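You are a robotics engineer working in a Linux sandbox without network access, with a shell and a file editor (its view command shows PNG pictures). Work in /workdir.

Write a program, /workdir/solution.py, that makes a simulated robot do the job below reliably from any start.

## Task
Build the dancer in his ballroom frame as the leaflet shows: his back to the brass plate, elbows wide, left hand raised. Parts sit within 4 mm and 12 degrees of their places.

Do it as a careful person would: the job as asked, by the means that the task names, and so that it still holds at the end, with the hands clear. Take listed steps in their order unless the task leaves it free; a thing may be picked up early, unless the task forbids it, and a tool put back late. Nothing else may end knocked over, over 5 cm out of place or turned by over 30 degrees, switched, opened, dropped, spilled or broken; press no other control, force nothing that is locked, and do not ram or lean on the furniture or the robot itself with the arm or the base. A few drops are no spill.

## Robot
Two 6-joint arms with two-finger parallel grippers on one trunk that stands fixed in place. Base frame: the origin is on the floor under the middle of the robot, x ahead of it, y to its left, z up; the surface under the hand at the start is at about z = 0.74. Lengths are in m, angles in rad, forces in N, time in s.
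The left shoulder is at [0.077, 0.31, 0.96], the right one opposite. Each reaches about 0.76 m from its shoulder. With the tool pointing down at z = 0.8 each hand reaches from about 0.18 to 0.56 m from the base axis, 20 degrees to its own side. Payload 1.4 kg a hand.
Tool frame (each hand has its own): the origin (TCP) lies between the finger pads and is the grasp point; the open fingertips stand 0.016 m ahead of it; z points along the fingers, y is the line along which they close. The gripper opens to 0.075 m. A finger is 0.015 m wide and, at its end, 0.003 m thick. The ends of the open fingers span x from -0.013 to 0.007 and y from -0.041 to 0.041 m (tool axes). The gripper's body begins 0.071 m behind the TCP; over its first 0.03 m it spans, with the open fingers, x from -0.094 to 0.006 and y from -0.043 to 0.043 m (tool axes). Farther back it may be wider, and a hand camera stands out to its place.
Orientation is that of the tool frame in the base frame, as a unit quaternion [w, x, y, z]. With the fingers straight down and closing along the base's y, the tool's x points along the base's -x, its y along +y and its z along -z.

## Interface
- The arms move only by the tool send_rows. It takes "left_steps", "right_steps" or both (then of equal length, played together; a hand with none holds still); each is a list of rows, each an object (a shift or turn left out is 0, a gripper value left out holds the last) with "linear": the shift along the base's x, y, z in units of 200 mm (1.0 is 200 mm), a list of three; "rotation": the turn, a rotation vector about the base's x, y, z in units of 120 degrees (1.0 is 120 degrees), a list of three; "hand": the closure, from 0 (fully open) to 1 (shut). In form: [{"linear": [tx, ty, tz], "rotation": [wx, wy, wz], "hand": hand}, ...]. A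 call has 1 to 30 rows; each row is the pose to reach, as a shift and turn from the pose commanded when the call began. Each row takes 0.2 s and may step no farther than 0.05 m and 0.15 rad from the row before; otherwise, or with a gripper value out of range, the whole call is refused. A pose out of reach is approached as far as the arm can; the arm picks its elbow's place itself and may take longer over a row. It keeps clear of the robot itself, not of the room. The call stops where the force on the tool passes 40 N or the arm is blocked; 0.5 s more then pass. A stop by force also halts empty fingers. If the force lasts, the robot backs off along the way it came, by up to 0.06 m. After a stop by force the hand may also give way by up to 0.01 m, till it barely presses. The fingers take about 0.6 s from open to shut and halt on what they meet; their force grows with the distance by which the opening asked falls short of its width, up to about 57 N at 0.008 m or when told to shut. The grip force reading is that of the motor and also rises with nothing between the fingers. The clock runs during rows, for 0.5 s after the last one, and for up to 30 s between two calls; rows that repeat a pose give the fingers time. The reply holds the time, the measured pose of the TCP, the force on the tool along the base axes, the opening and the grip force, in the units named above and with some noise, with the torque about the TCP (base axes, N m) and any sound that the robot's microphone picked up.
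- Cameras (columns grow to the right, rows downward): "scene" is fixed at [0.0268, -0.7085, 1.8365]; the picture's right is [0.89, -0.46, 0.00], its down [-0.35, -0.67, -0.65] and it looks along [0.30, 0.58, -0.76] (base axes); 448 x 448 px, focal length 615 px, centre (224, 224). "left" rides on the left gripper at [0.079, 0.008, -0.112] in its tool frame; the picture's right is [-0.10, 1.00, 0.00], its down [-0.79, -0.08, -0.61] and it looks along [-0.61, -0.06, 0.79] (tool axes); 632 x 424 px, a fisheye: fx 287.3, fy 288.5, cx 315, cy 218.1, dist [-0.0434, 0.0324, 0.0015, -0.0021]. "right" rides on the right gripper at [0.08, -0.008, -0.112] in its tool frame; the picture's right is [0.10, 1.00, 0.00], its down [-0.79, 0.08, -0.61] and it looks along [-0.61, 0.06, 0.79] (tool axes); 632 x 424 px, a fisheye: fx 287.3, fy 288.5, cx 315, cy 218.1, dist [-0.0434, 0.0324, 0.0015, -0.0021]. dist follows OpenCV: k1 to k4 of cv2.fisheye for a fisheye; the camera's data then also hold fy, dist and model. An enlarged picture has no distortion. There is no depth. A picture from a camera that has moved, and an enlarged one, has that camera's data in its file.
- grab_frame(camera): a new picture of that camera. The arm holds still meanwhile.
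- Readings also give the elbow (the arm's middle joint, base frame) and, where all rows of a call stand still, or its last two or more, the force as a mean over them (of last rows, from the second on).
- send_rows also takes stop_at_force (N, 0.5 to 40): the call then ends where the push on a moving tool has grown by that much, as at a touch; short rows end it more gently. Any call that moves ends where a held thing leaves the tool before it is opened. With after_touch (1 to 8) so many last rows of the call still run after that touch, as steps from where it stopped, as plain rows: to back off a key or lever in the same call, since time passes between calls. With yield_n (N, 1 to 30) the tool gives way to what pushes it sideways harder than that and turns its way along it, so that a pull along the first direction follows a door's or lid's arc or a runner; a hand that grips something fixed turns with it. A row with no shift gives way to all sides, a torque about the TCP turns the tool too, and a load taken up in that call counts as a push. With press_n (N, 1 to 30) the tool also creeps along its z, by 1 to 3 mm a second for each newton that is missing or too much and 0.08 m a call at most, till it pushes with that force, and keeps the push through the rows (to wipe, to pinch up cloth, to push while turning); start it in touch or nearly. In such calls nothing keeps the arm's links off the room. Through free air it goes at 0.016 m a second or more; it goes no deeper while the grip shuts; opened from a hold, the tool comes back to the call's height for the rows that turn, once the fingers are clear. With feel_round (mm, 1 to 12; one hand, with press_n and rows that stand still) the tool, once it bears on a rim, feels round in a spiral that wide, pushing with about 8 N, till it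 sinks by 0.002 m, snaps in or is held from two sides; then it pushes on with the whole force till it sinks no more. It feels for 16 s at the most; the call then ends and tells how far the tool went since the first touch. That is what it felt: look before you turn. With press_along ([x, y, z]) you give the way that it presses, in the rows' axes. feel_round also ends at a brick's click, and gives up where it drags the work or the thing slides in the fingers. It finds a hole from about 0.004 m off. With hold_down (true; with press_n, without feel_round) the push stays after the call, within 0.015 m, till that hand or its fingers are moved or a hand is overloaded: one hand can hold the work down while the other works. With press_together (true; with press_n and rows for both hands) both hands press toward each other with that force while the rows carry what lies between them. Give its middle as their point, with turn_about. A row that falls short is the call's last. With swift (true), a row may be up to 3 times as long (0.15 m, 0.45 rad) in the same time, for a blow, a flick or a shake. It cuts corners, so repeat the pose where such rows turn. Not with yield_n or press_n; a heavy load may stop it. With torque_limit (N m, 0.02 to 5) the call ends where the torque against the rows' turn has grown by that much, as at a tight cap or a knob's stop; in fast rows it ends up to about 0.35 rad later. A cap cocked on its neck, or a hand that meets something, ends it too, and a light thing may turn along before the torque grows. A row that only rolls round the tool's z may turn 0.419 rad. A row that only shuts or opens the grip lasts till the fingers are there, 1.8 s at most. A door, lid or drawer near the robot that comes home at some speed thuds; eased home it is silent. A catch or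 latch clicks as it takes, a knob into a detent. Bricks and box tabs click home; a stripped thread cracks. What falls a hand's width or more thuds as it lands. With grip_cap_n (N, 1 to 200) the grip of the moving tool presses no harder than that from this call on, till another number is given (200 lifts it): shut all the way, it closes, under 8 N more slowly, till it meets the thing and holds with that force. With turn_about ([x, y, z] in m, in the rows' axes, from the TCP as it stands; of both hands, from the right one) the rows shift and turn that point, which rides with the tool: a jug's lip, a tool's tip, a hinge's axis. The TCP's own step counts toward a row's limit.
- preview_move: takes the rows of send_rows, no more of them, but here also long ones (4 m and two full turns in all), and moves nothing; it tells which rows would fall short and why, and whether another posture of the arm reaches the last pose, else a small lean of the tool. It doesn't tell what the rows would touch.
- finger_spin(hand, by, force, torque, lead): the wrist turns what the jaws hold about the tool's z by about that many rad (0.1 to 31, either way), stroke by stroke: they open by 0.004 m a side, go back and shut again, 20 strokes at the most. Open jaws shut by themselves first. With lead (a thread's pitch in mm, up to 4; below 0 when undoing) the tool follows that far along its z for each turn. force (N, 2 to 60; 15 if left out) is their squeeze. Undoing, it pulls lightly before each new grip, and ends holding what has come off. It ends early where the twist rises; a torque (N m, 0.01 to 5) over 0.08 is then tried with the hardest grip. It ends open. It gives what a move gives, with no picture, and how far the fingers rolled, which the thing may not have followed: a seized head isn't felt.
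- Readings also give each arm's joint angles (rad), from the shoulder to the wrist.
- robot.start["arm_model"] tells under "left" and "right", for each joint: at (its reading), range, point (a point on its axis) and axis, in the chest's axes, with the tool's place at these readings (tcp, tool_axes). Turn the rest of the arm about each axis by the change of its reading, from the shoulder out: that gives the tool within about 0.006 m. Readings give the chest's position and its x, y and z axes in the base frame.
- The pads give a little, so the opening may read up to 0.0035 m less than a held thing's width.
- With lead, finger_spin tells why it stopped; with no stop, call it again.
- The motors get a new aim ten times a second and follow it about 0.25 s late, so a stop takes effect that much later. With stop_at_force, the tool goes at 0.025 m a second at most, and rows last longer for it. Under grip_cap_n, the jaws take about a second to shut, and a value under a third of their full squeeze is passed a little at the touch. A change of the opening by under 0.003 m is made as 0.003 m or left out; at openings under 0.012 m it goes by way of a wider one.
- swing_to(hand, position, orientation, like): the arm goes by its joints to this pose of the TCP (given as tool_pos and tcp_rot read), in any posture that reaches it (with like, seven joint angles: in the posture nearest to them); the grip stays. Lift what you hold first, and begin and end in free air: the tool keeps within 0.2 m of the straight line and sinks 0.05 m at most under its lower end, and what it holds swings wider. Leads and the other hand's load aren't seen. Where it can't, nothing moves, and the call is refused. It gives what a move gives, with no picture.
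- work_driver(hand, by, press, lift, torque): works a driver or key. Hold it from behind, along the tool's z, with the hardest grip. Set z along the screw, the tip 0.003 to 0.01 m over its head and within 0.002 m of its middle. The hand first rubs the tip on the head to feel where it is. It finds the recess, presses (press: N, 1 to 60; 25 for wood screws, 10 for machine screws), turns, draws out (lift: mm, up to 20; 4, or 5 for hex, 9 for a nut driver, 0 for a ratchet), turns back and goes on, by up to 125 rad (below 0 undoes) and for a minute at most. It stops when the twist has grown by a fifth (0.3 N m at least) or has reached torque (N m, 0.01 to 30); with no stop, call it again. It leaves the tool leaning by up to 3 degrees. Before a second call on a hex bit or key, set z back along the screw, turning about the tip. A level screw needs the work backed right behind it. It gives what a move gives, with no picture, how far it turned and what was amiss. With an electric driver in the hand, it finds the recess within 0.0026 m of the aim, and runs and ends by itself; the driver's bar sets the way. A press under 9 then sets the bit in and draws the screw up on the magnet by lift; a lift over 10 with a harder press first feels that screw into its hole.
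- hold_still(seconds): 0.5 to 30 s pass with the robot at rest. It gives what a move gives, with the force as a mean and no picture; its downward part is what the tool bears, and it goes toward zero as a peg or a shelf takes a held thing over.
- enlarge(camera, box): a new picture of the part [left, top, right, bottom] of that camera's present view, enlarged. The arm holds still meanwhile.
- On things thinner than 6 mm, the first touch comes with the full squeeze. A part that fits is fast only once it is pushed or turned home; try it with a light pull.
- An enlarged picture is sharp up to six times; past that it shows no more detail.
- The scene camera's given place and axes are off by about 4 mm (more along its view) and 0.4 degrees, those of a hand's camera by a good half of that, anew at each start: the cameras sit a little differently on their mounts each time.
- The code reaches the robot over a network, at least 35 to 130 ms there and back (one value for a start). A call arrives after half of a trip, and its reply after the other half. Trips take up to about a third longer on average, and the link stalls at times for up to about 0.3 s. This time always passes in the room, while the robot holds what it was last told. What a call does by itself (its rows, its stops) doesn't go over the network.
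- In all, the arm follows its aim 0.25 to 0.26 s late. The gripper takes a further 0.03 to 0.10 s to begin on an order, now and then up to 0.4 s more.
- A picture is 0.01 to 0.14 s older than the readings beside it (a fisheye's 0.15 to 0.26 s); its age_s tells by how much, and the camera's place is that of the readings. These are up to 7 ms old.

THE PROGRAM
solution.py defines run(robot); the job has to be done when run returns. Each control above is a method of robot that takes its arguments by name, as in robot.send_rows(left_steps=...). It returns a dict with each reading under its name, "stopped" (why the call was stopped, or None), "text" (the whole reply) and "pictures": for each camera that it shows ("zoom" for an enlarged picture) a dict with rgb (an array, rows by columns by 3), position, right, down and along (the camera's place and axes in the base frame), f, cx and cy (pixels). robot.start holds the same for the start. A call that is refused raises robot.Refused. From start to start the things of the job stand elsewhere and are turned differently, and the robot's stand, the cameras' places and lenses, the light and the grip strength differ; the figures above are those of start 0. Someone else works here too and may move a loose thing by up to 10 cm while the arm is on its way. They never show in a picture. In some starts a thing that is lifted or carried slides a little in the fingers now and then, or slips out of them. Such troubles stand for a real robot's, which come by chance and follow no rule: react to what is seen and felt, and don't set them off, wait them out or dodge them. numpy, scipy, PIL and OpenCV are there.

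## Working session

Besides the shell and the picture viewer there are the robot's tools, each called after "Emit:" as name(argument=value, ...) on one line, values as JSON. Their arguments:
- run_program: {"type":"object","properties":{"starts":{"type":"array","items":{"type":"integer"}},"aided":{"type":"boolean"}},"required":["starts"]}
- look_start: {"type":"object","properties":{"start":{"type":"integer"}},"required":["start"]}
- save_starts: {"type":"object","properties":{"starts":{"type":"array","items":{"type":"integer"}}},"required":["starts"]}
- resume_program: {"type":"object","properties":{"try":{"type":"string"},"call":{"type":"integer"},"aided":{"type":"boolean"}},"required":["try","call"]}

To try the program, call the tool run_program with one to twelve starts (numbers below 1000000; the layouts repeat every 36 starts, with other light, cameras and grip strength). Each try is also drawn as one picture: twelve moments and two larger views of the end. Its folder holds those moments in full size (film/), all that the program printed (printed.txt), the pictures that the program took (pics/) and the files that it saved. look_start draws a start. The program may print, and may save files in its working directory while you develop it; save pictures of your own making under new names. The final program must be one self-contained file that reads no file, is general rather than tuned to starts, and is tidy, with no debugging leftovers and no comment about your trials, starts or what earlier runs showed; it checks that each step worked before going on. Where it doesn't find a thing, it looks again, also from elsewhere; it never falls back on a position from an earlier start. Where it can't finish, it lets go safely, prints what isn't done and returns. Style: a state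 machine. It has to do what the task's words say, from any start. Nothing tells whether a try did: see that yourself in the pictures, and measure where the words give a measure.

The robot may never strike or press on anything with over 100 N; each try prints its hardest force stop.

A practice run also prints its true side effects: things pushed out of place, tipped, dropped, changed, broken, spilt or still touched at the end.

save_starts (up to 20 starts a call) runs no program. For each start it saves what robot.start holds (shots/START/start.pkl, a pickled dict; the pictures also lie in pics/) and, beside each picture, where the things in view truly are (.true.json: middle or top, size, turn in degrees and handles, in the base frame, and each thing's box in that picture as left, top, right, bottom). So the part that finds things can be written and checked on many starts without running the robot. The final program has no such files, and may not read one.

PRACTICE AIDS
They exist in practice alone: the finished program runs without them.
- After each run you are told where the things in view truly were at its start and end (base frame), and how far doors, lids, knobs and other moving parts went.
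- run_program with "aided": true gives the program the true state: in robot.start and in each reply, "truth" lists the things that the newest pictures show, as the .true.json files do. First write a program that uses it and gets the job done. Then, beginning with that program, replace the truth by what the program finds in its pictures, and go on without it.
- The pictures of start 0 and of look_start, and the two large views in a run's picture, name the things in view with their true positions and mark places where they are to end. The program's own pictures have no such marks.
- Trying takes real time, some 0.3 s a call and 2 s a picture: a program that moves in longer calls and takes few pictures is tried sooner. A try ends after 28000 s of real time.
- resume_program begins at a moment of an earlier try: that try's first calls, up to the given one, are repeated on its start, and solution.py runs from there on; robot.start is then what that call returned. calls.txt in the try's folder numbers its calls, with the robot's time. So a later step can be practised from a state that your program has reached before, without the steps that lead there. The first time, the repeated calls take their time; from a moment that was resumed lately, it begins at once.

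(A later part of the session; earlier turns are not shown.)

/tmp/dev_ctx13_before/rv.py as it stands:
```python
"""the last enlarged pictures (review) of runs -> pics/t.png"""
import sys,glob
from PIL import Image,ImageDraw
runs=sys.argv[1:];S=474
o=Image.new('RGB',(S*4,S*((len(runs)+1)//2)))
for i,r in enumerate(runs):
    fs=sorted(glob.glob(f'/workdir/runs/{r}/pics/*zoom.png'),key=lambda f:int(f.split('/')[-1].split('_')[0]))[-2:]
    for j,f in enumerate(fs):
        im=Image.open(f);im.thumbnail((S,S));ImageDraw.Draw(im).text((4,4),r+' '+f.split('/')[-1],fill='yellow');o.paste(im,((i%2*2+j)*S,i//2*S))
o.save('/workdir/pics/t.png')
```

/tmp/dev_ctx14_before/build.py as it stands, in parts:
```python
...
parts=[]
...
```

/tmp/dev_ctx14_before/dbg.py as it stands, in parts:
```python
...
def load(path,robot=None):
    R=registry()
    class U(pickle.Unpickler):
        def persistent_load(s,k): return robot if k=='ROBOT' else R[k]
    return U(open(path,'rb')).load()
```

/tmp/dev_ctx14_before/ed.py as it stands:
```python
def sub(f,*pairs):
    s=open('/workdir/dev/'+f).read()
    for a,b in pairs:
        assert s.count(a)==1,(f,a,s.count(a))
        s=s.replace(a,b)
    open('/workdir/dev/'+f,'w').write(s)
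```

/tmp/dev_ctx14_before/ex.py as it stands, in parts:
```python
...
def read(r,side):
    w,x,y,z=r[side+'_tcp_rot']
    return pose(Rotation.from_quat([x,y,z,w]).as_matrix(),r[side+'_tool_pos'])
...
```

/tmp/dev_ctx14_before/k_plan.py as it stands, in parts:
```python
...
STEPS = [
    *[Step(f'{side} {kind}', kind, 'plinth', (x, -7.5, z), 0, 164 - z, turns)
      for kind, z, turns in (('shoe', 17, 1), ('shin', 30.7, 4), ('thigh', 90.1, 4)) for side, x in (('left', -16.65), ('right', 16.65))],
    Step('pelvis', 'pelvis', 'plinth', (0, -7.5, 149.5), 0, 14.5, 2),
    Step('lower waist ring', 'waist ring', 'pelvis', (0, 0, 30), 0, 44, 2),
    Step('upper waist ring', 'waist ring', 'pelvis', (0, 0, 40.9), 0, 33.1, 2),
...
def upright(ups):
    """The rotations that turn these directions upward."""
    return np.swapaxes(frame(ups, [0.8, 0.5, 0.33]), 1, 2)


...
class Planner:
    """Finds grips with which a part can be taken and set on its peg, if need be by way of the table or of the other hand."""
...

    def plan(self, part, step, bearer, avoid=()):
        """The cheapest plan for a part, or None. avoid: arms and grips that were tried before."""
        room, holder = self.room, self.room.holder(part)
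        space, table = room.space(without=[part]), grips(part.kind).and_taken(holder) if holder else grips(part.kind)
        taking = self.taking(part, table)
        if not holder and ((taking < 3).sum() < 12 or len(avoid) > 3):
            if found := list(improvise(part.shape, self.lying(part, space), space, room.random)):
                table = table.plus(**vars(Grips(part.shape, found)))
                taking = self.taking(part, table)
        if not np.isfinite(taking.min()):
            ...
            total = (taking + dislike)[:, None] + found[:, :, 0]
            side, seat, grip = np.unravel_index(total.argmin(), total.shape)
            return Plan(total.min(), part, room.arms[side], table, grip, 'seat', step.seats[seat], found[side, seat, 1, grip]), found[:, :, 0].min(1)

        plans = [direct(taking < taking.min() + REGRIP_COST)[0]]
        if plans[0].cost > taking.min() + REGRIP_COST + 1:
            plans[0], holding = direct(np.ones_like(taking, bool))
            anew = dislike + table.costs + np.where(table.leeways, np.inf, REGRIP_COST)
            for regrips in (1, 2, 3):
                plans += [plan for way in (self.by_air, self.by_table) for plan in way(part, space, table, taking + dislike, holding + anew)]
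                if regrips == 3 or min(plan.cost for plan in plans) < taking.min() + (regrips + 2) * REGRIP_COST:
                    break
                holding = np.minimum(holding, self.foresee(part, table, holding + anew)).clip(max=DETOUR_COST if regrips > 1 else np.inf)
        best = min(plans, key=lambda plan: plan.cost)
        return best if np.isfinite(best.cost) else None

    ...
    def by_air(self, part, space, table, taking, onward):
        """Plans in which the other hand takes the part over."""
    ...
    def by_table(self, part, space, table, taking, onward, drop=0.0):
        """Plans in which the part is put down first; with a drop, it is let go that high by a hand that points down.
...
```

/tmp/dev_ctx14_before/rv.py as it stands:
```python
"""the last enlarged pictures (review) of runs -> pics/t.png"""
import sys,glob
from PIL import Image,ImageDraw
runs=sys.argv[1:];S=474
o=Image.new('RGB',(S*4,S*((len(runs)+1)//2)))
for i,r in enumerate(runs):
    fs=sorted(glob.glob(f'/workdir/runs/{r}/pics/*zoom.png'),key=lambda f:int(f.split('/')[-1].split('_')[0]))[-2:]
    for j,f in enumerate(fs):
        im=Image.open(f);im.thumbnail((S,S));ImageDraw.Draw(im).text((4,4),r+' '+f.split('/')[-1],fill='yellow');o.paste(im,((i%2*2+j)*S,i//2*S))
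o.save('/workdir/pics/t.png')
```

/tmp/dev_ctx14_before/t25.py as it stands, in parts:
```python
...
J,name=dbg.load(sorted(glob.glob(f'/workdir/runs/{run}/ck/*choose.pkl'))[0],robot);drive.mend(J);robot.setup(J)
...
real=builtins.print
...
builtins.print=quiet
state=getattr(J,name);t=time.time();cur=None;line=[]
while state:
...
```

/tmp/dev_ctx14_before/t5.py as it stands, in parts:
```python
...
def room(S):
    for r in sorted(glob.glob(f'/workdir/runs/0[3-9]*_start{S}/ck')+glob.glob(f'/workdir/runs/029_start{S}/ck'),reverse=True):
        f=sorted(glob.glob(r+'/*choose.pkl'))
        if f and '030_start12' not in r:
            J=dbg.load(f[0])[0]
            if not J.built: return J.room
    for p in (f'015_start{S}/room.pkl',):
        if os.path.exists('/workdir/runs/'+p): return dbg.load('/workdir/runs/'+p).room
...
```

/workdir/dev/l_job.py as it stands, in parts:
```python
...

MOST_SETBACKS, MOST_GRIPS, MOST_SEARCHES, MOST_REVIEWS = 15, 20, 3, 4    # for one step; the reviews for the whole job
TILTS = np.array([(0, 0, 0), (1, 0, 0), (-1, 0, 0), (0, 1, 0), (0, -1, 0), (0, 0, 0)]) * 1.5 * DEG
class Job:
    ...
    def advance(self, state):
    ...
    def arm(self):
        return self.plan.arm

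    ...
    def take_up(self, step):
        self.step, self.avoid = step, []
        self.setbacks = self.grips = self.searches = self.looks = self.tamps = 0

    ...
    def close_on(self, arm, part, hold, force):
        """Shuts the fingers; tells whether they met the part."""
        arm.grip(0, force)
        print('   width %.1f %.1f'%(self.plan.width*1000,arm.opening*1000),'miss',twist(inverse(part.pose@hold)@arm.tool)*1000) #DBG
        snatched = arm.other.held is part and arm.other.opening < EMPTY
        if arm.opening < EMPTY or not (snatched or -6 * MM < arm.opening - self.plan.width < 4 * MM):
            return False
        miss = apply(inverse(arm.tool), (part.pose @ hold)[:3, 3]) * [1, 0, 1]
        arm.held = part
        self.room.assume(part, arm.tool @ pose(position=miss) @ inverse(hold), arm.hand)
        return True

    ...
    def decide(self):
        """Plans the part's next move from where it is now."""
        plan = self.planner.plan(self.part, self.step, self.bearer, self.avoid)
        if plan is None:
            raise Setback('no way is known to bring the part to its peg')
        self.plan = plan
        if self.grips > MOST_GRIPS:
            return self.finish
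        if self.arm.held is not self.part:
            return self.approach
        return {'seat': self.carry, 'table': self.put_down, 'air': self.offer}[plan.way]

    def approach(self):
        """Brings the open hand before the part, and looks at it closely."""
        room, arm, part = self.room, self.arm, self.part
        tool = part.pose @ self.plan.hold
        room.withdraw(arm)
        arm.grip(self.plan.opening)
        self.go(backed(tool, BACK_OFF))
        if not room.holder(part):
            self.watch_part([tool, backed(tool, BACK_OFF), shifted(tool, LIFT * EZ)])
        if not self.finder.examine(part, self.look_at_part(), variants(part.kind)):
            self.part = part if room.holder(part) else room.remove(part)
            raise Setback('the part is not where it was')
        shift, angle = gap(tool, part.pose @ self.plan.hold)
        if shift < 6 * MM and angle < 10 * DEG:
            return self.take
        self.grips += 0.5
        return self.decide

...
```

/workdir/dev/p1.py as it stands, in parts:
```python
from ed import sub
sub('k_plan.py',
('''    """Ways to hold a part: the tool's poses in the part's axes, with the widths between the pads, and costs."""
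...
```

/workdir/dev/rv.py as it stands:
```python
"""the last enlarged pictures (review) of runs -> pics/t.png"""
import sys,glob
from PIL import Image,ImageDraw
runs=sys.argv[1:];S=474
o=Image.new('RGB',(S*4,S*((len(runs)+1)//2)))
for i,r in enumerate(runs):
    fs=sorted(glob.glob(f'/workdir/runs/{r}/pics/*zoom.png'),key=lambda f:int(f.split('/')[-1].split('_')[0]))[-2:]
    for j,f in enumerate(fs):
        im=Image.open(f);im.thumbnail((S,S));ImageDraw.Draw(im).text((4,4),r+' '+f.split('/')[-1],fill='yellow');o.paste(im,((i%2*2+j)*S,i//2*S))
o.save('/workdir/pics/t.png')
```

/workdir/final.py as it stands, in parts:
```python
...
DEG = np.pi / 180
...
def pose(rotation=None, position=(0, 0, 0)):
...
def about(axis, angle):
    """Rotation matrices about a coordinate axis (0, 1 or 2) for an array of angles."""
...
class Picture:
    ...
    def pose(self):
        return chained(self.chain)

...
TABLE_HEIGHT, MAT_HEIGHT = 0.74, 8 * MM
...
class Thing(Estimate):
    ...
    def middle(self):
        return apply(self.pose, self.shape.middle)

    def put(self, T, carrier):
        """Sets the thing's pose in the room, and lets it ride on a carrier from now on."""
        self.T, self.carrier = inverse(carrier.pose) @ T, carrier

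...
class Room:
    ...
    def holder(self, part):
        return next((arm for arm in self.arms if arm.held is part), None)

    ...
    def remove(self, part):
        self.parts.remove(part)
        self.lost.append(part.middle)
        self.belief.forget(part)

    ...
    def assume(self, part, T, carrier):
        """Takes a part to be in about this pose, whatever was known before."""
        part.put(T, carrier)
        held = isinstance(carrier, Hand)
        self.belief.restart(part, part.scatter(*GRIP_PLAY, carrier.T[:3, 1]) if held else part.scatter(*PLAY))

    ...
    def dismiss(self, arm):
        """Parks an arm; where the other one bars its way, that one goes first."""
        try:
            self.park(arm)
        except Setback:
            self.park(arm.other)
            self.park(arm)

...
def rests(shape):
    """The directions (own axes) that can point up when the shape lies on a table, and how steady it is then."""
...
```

View /workdir/pics/t.png

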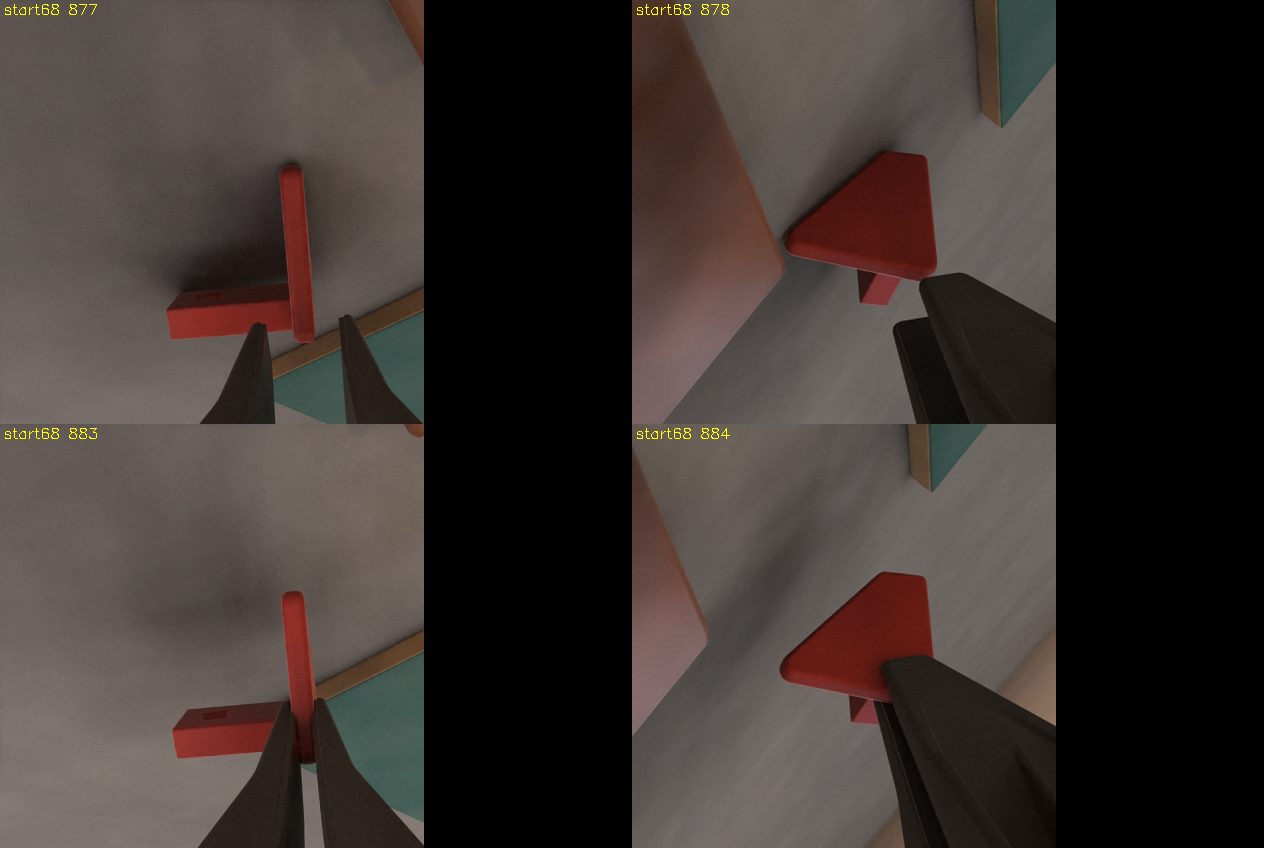

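```bash
cd /workdir/dev; python - <<'EOF'
from ed import sub
sub('k_plan.py',
('''    def plan(self, part, step, bearer, avoid=()):
        """The cheapest plan for a part, or None. avoid: arms and grips that were tried before."""''',
'''    def plan(self, part, step, bearer, avoid=(), offers=0):
        """The cheapest plan for a part, or None. avoid: arms and grips that were tried before.
        offers: how often the part was held out in its present grip; each time makes one more offer dearer."""'''),
('''            for regrips in (1, 2, 3):
                plans += [plan for way in (self.by_air, self.by_table) for plan in way(part, space, table, taking + dislike, holding + anew)]
''','''            in_vain = np.where(table.leeways, 3.0 ** offers - 1, 0)
            for regrips in (1, 2, 3):
                plans += self.by_air(part, space, table, taking + dislike + in_vain, holding + anew)
                plans += self.by_table(part, space, table, taking + dislike, holding + anew)
'''))
sub('l_job.py',
('= 15, 20, 3, 4 ','= 25, 20, 3, 4 '),
('self.setbacks = self.grips = self.searches =','self.setbacks = self.grips = self.offers = self.searches ='),
('''plan = self.planner.plan(self.part, self.step, self.bearer, self.avoid)
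        if plan is None''','''plan = self.planner.plan(self.part, self.step, self.bearer, self.avoid, self.offers)
        if plan is None'''),
('''        arm.held = part
        self.room.assume''','''        arm.held, self.offers = part, 0
        self.room.assume'''),
('''        self.grips += 0.5
        self.room.dismiss(self.arm.other)''','''        self.grips, self.offers = self.grips + 0.5, self.offers + 1
        self.room.dismiss(self.arm.other)'''))
s=open('t25.py').read()
head=s[:s.index('state=getattr(J,name)')]
open('t29.py','w').write(head+'''
import k_plan
old=sys.argv[4]=='old'
P0=Planner.plan
def plan(s,part,step,bearer,avoid=(),offers=0):
    p=P0(s,part,step,bearer,avoid,0 if old else offers);h=s.room.holder(part)
    real('  plan',offers,h and h.side,p and (p.arm.side,p.way,round(float(p.cost),1)),flush=True);return p
Planner.plan=plan
R=J.room;R.plinth.put(pose(about(2,-94*DEG),(0.453,0.184,R.plinth.pose[2,3])),R.table)
J.built={}
for st in STEPS[:10]:
    p=[p for p in R.loose if p.kind==st.kind][0];b=J.built.get(st.bearer,R.plinth);R.assume(p,b.pose@st.seat,R.plinth);J.built[st.name]=p
sc=[p for p in R.loose if p.kind=='left scapula'][0]
for p in list(R.loose):
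    if p is not sc and (np.linalg.norm(p.middle[:2]-(0.58,0.277))<0.08 or np.linalg.norm(p.middle[:2]-(0.453,0.184))<0.12): R.parts.remove(p)
st=rests(sc.shape);rot=about(2,0)@upright(st[(st@[0.7,0,0.7]).argmax()][None])[0]
import json
d=json.load(open('/workdir/runs/045_start68/pics/939_zoom.json'));right=np.array(d['right'])
a=np.arctan2(-right[1],-right[0])-np.arctan2(rot[1,1],rot[0,1]);rot=about(2,a)@rot
T=pose(rot,np.array([0.58,0.277,0])-rot@sc.shape.middle);T[2,3]=TABLE_HEIGHT-(sc.shape.hull@rot[2]).min();R.assume(sc,T,R.table)
J.take_up(STEPS[10]);state=J.choose;n=0
while state and 'left scapula' not in J.built and n<70:
    if state.__name__ not in('choose','decide','gauge','align','thread','lower','verify'): real(state.__name__,flush=True)
    state=J.advance(state);n+=1
''')
EOF
(timeout 150 python t29.py 040_start23 0 1 old > /tmp/a.txt 2>&1 & timeout 150 python t29.py 040_start23 0 1 new > /tmp/b.txt 2>&1 & wait); paste /tmp/a.txt /tmp/b.txt | column -t -s$'\t' | head -70; cd ..; for d in runs/045_* runs/030_* runs/031_* runs/034_*; do echo $d $(stat -c %w $d | cut -c12-19) $(stat -c %w $d/film.png | cut -c12-19) $(tail -1 $d/calls.txt); done
```

```text
runs/045_start34 11:34:19 13:07:44 1554 2847.2 s send_rows
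runs/045_start35 11:34:19 13:05:53 1561 2776.6 s send_rows
runs/045_start41 11:34:18 13:05:47 1528 2754.2 s send_rows
runs/045_start42 11:34:59 13:09:59 1619 2996.1 s send_rows
runs/045_start51 11:34:59 13:11:34 1657 3011.8 s send_rows
runs/045_start52 11:35:01 13:06:10 1558 2740.9 s send_rows
runs/045_start59 11:34:19 13:29:44 2073 3831.9 s send_rows
runs/045_start68 11:34:55 12:45:47 1063 2254.4 s send_rows
runs/030_start1 21:15:24 22:02:19 849 1482.4 s enlarge
runs/030_start10 21:15:24 22:11:57 1038 1823.6 s send_rows
runs/030_start12 21:15:23 22:01:54 926 1357.3 s send_rows
runs/030_start14 21:14:40 21:56:51 767 1311.4 s send_rows
runs/030_start2 21:14:40 21:49:20 593 983.2 s enlarge
runs/030_start4 21:15:24 22:14:58 1098 1931.8 s send_rows
runs/030_start7 21:14:40 22:15:04 1007 1910.2 s send_rows
runs/030_start9 21:14:39 22:32:43 1513 2391.1 s send_rows
runs/031_start2 23:03:01 23:33:17 578 975.7 s enlarge
runs/034_start0 02:50:00 02:50:38 19 43.0 s send_rows
bash: column: command not found
```

```bash
echo OLD; cat /tmp/a.txt | head -40; echo NEW; cat /tmp/b.txt | head -60
```

```text
OLD
  plan 0 None ('left', 'table', 9.2)
approach
take
  plan 0 left ('left', 'air', 25.8)
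offer
  plan 1 left ('right', 'air', 21.8)
approach
take
  plan 0 right ('right', 'air', 18.5)
offer
  plan 1 right ('left', 'seat', 16.5)
approach
take
  plan 0 left ('left', 'seat', 2.8)
carry
left scapula: seated
NEW
  plan 0 None ('left', 'table', 9.2)
approach
take
  plan 0 left ('left', 'air', 25.8)
offer
  plan 1 left ('right', 'air', 21.8)
approach
take
  plan 0 right ('right', 'air', 18.5)
offer
  plan 1 right ('left', 'seat', 16.5)
approach
take
  plan 0 left ('left', 'seat', 2.8)
carry
left scapula: seated
```

```bash
cd /workdir/dev; python build.py; cd ..; diff final.py solution.py; cp final.py solution.py; cp final.py dev/final_v4.py.txt; python -c "import solution"; python dev/rv.py 045_start34 045_start35 045_start59 045_start41 045_start42 045_start51 045_start52; cp pics/t.png pics/r045.png
```

```text
unused: []
twice: []
3203 lines; longest [146, 147, 148, 149, 149] False False
2481,2483c2481,2482
<     def plan(self, part, step, bearer, avoid=(), offers=0):
<         """The cheapest plan for a part, or None. avoid: arms and grips that were tried before.
<         offers: how often the part was held out in its present grip; each time makes one more offer dearer."""
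---
>     def plan(self, part, step, bearer, avoid=()):
>         """The cheapest plan for a part, or None. avoid: arms and grips that were tried before."""
2512d2510
<             in_vain = np.where(table.leeways, 3.0 ** offers - 1, 0)
2514,2515c2512
<                 plans += self.by_air(part, space, table, taking + dislike + in_vain, holding + anew)
<                 plans += self.by_table(part, space, table, taking + dislike, holding + anew)
---
>                 plans += [plan for way in (self.by_air, self.by_table) for plan in way(part, space, table, taking + dislike, holding + anew)]
2655c2652
< MOST_SETBACKS, MOST_GRIPS, MOST_SEARCHES, MOST_REVIEWS = 25, 20, 3, 4    # for one step; the reviews for the whole job
---
> MOST_SETBACKS, MOST_GRIPS, MOST_SEARCHES, MOST_REVIEWS = 15, 20, 3, 4    # for one step; the reviews for the whole job
2703c2700
<         self.setbacks = self.grips = self.offers = self.searches = self.looks = self.tamps = 0
---
>         self.setbacks = self.grips = self.searches = self.looks = self.tamps = 0
2857c2854
<         arm.held, self.offers = part, 0
---
>         arm.held = part
2902c2899
<         plan = self.planner.plan(self.part, self.step, self.bearer, self.avoid, self.offers)
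---
>         plan = self.planner.plan(self.part, self.step, self.bearer, self.avoid)
2985c2982
<         self.grips, self.offers = self.grips + 0.5, self.offers + 1
---
>         self.grips += 0.5
```

Emit:
run_program(starts=[104,1000])

```text
start 104: the program ran to its end; ended at 4191 s after 2175 calls; force stops 0; side effects: none; picture: runs/046_start104/film.png
truly, at the start (base frame, m): figure plinth middle [0.452, 0.184, 0.822], turned -94.0 degrees; toy shoe middle [0.369, 0.362, 0.755], turned 69.0 degrees; toy shoe middle [0.332, 0.017, 0.754], turned -96.0 degrees; pelvis block middle [0.618, 0.408, 0.785], turned -162.0 degrees; chest block middle [0.621, -0.038, 0.795], turned 83.0 degrees; waist ring middle [0.557, 0.588, 0.745], turned -169.0 degrees; waist ring middle [0.379, -0.217, 0.745], turned 54.0 degrees; left scapula middle [0.58, 0.277, 0.746], turned -117.0 degrees; right scapula middle [0.507, -0.017, 0.775], turned -90.0 degrees; upper arm middle [0.438, 0.393, 0.757], turned 90.0 degrees; upper arm middle [0.332, -0.026, 0.757], turned 1.0 degrees; raised forearm middle [0.447, 0.513, 0.777], turned -115.0 degrees; level forearm middle [0.484, -0.2, 0.749], turned -51.0 degrees; raised hand middle [0.497, 0.438, 0.766], turned -69.0 degrees; level hand middle [0.476, -0.112, 0.759], turned 37.0 degrees; neck ring middle [0.399, 0.536, 0.753], turned -135.0 degrees
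truly, at the end (base frame, m): figure plinth middle [0.452, 0.185, 0.822], turned -94.0 degrees; toy shoe middle [0.459, 0.201, 0.765], turned -95.0 degrees; toy shoe middle [0.456, 0.168, 0.765], turned -95.0 degrees; pelvis block middle [0.445, 0.185, 0.927], turned 86.0 degrees; chest block middle [0.445, 0.185, 0.988], turned -95.0 degrees; waist ring middle [0.445, 0.185, 0.936], turned 85.0 degrees; waist ring middle [0.445, 0.185, 0.925], turned 87.0 degrees; left scapula middle [0.438, 0.209, 0.972], turned -95.0 degrees; right scapula middle [0.434, 0.163, 0.972], turned -96.0 degrees; upper arm middle [0.447, 0.127, 1.0], turned -80.0 degrees; upper arm middle [0.457, 0.242, 1.0], turned 70.0 degrees; raised forearm middle [0.469, 0.274, 1.028], turned 68.0 degrees; level forearm middle [0.475, 0.103, 0.998], turned 10.0 degrees; raised hand middle [0.475, 0.281, 1.067], turned 67.0 degrees; level hand middle [0.514, 0.11, 1.0], turned 10.0 degrees; neck ring middle [0.445, 0.185, 1.015], turned 175.0 degrees
left shoe: seated
right shoe: seated
left shin: seated
right shin: seated
left thigh: seated
right thigh: seated
pelvis: seated
lower waist ring: seated
upper waist ring: the fingers missed the part
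upper waist ring: the part is not where it was
upper waist ring: seated
chest: seated
left scapula: the right arm stopped short: stopped in row 5 (right hand): the held thing left the tool; the commanded pose is now the measured one
left scapula: seated
right scapula: seated
left upper arm: seated
right upper arm: seated
raised forearm: seated
level forearm: seated
raised hand: seated
level hand: seated
neck ring: seated
head: seated
The dancer is built.

start 1000: the program ran to its end; ended at 2974 s after 1683 calls; force stops 0; side effects: none; picture: runs/046_start1000/film.png
truly, at the start (base frame, m): figure plinth middle [0.423, 0.158, 0.822], turned -133.0 degrees; toy shoe middle [0.532, 0.395, 0.755], turned -97.0 degrees; toy shoe middle [0.311, -0.002, 0.755], turned -89.0 degrees; pelvis block middle [0.556, 0.342, 0.785], turned 10.0 degrees; chest block middle [0.53, -0.017, 0.795], turned -89.0 degrees; waist ring middle [0.408, 0.548, 0.753], turned -158.0 degrees; waist ring middle [0.312, -0.071, 0.753], turned -89.0 degrees; left scapula middle [0.415, 0.311, 0.758], turned 117.0 degrees; right scapula middle [0.417, 0.003, 0.754], turned 157.0 degrees; upper arm middle [0.388, 0.393, 0.757], turned 90.0 degrees; upper arm middle [0.379, -0.022, 0.757], turned -89.0 degrees; raised forearm middle [0.493, 0.526, 0.777], turned -53.0 degrees; level forearm middle [0.53, -0.214, 0.749], turned -9.0 degrees; raised hand middle [0.363, 0.465, 0.766], turned -81.0 degrees; level hand middle [0.288, -0.208, 0.751], turned -140.0 degrees; neck ring middle [0.471, 0.453, 0.753], turned 102.0 degrees
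truly, at the end (base frame, m): figure plinth middle [0.423, 0.158, 0.822], turned -133.0 degrees; toy shoe middle [0.438, 0.166, 0.765], turned -135.0 degrees; toy shoe middle [0.416, 0.142, 0.765], turned -134.0 degrees; pelvis block middle [0.418, 0.163, 0.927], turned 47.0 degrees; chest block middle [0.418, 0.163, 0.988], turned -133.0 degrees; waist ring middle [0.418, 0.163, 0.925], turned 48.0 degrees; waist ring middle [0.418, 0.163, 0.936], turned -133.0 degrees; left scapula middle [0.428, 0.185, 0.972], turned -132.0 degrees; right scapula middle [0.395, 0.151, 0.972], turned -133.0 degrees; upper arm middle [0.462, 0.2, 1.0], turned 32.0 degrees; upper arm middle [0.383, 0.116, 1.0], turned -118.0 degrees; raised forearm middle [0.492, 0.218, 1.029], turned 32.0 degrees; level forearm middle [0.391, 0.079, 0.998], turned -28.0 degrees; raised hand middle [0.502, 0.22, 1.067], turned 29.0 degrees; level hand middle [0.426, 0.06, 0.998], turned -28.0 degrees; neck ring middle [0.418, 0.162, 1.015], turned 46.0 degrees
left shoe: seated
right shoe: seated
left shin: seated
right shin: seated
left thigh: seated
right thigh: seated
pelvis: seated
lower waist ring: seated
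upper waist ring: seated
chest: seated
left scapula: seated
right scapula: seated
left upper arm: seated
right upper arm: seated
raised forearm: seated
level forearm: seated
raised hand: seated
level hand: seated
neck ring: seated
head: seated
The dancer is built.
```

View /workdir/pics/r045.png

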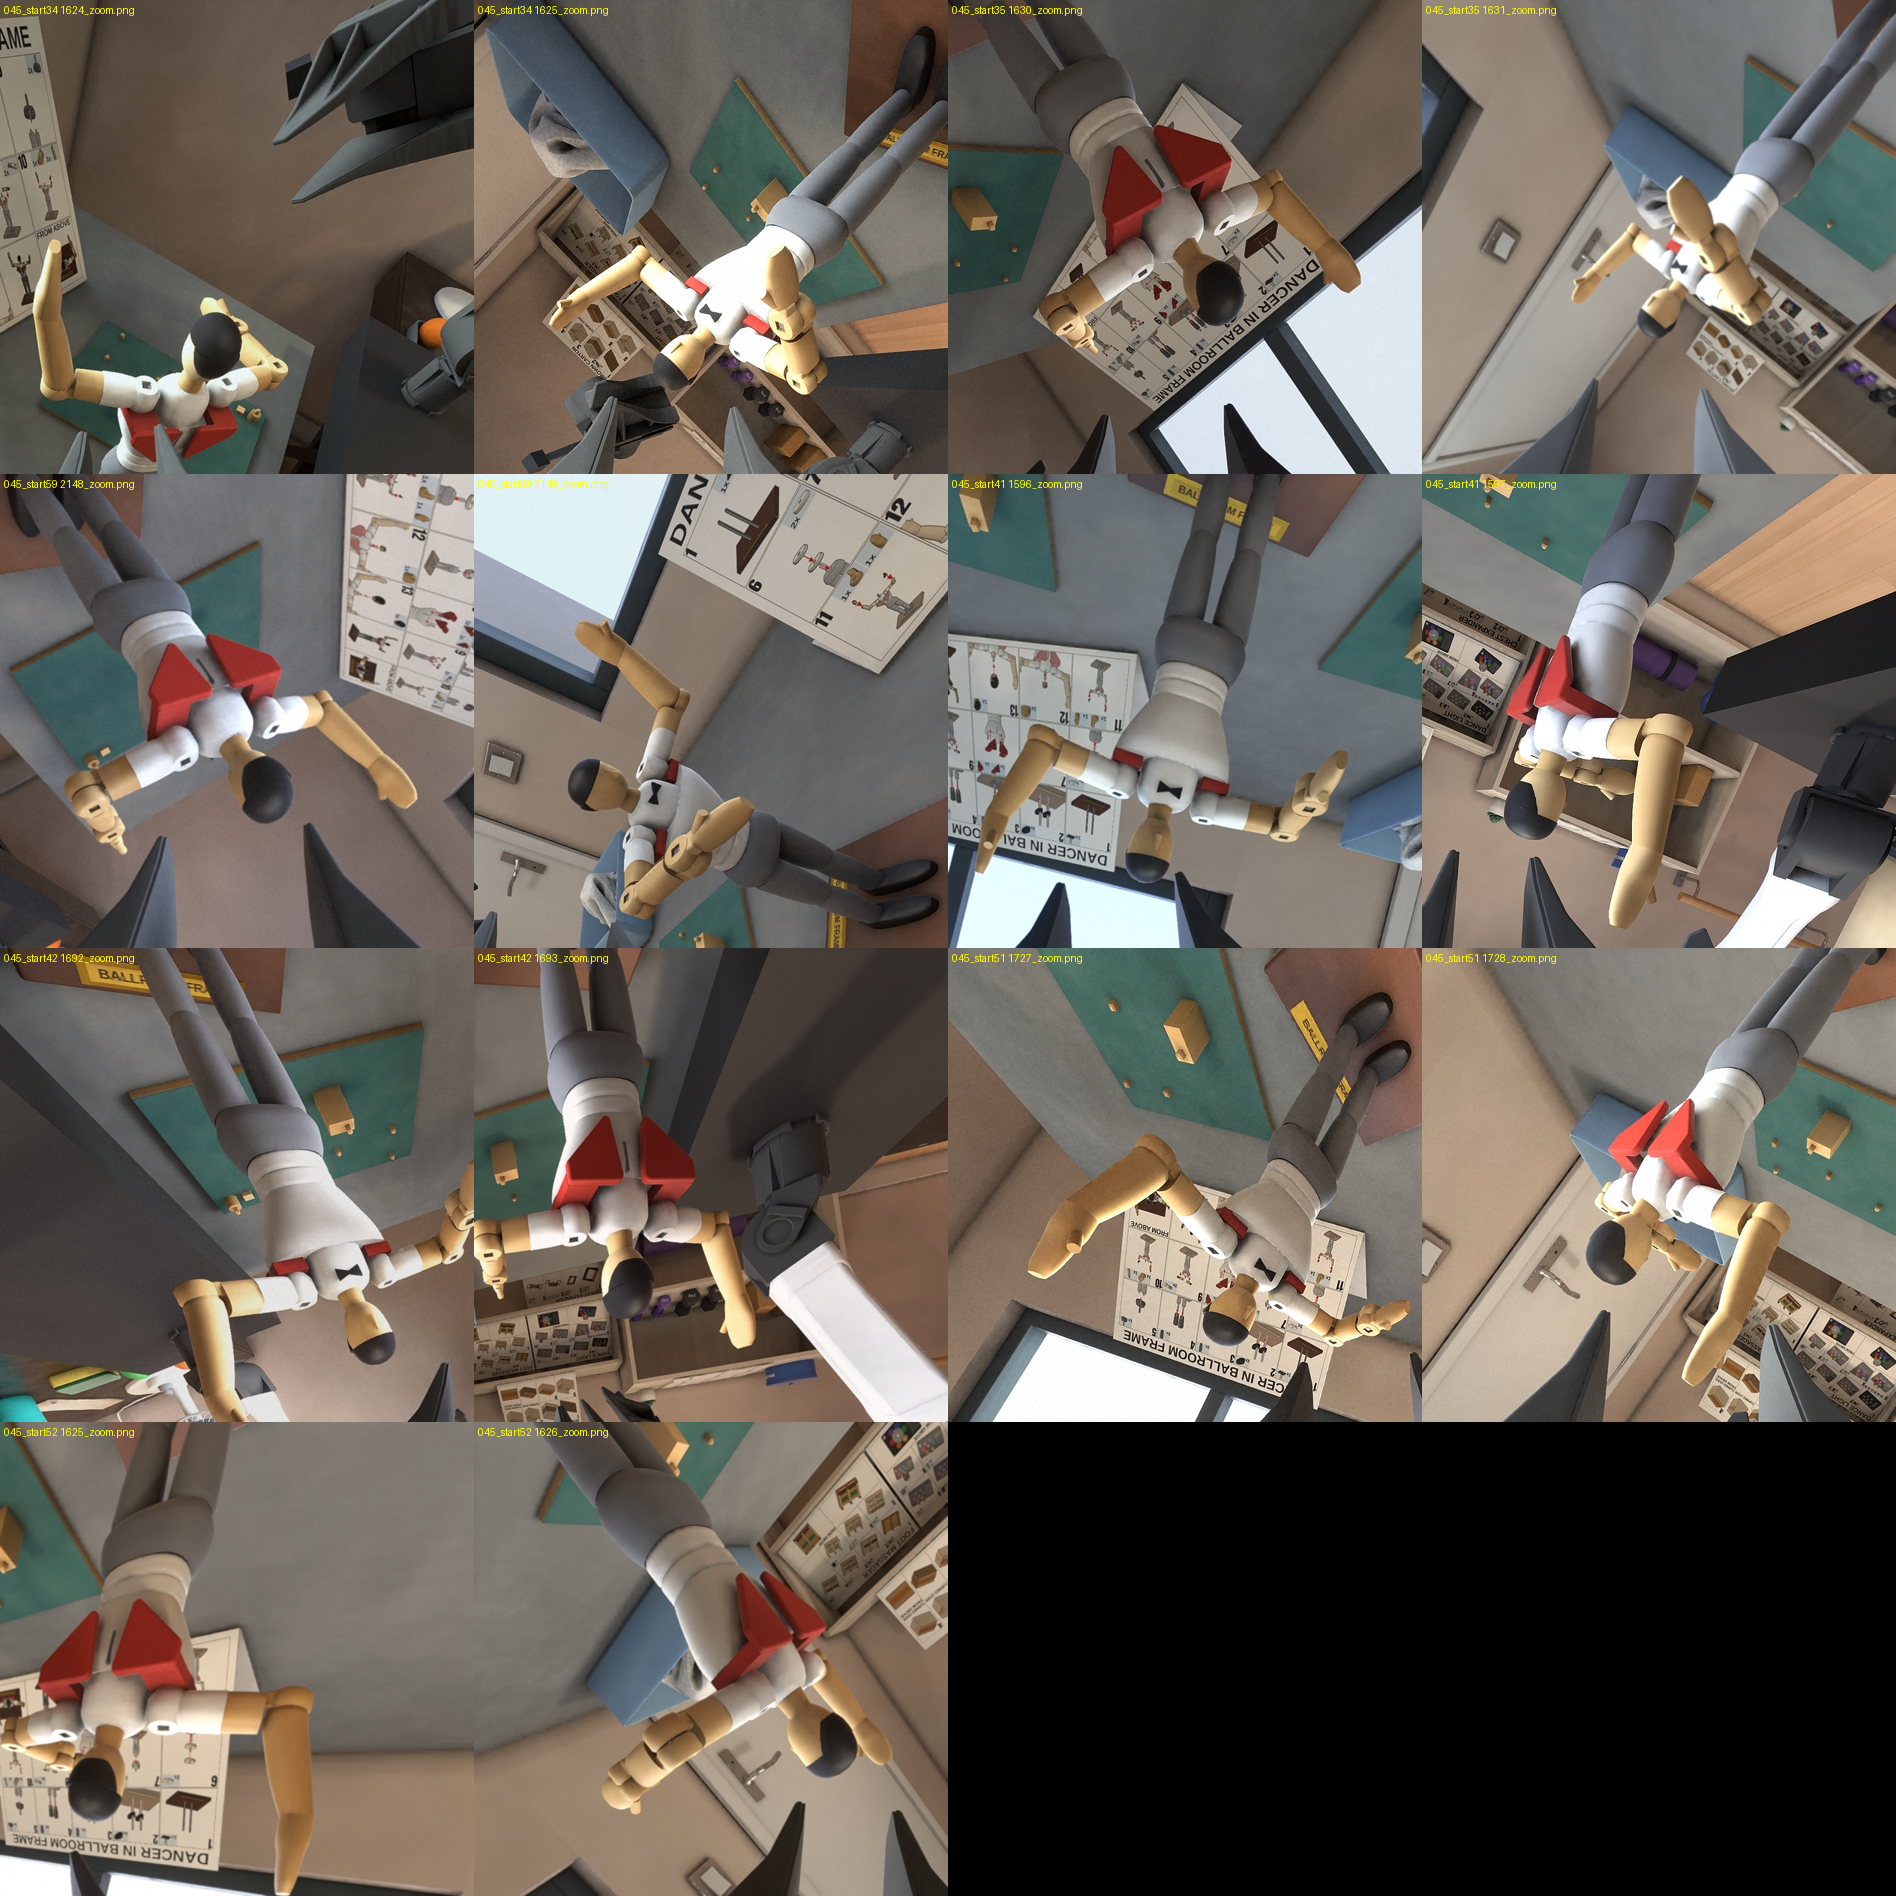

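```bash
cd /workdir; cmp solution.py runs/046_start104/solution.py && echo same as tried; python dev/rv.py 046_start104 046_start1000
```

```text
same as tried
```

View /workdir/pics/t.png

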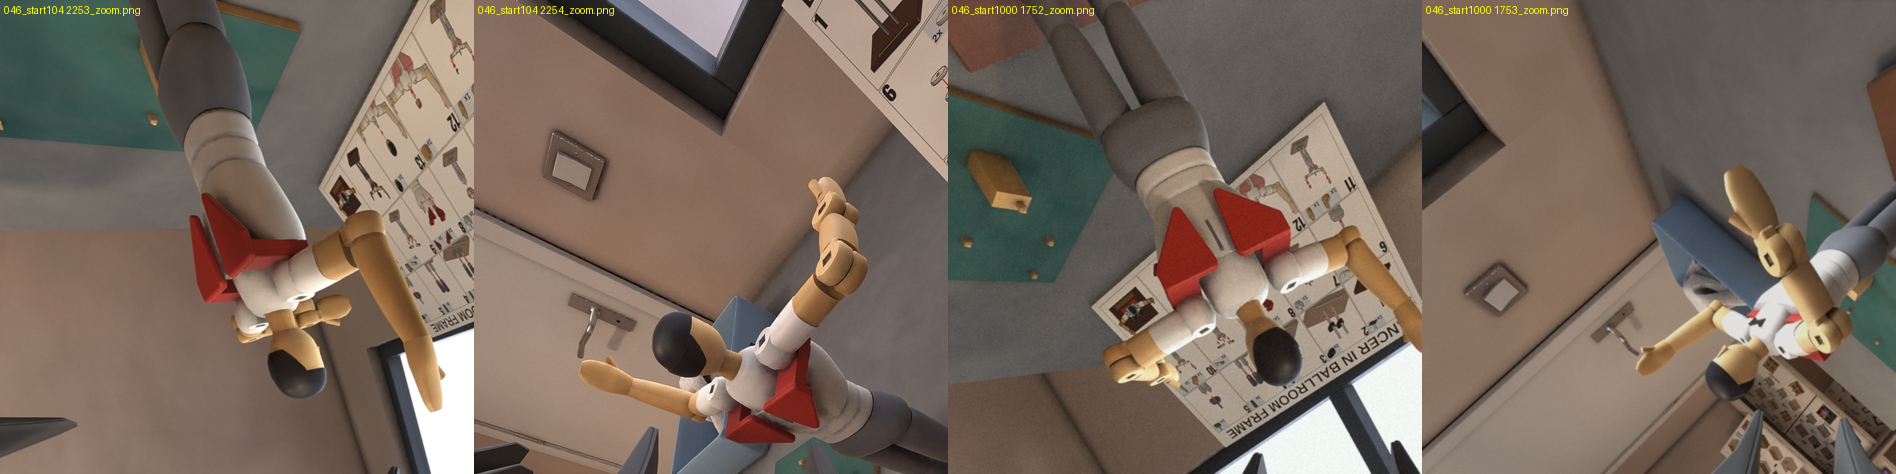

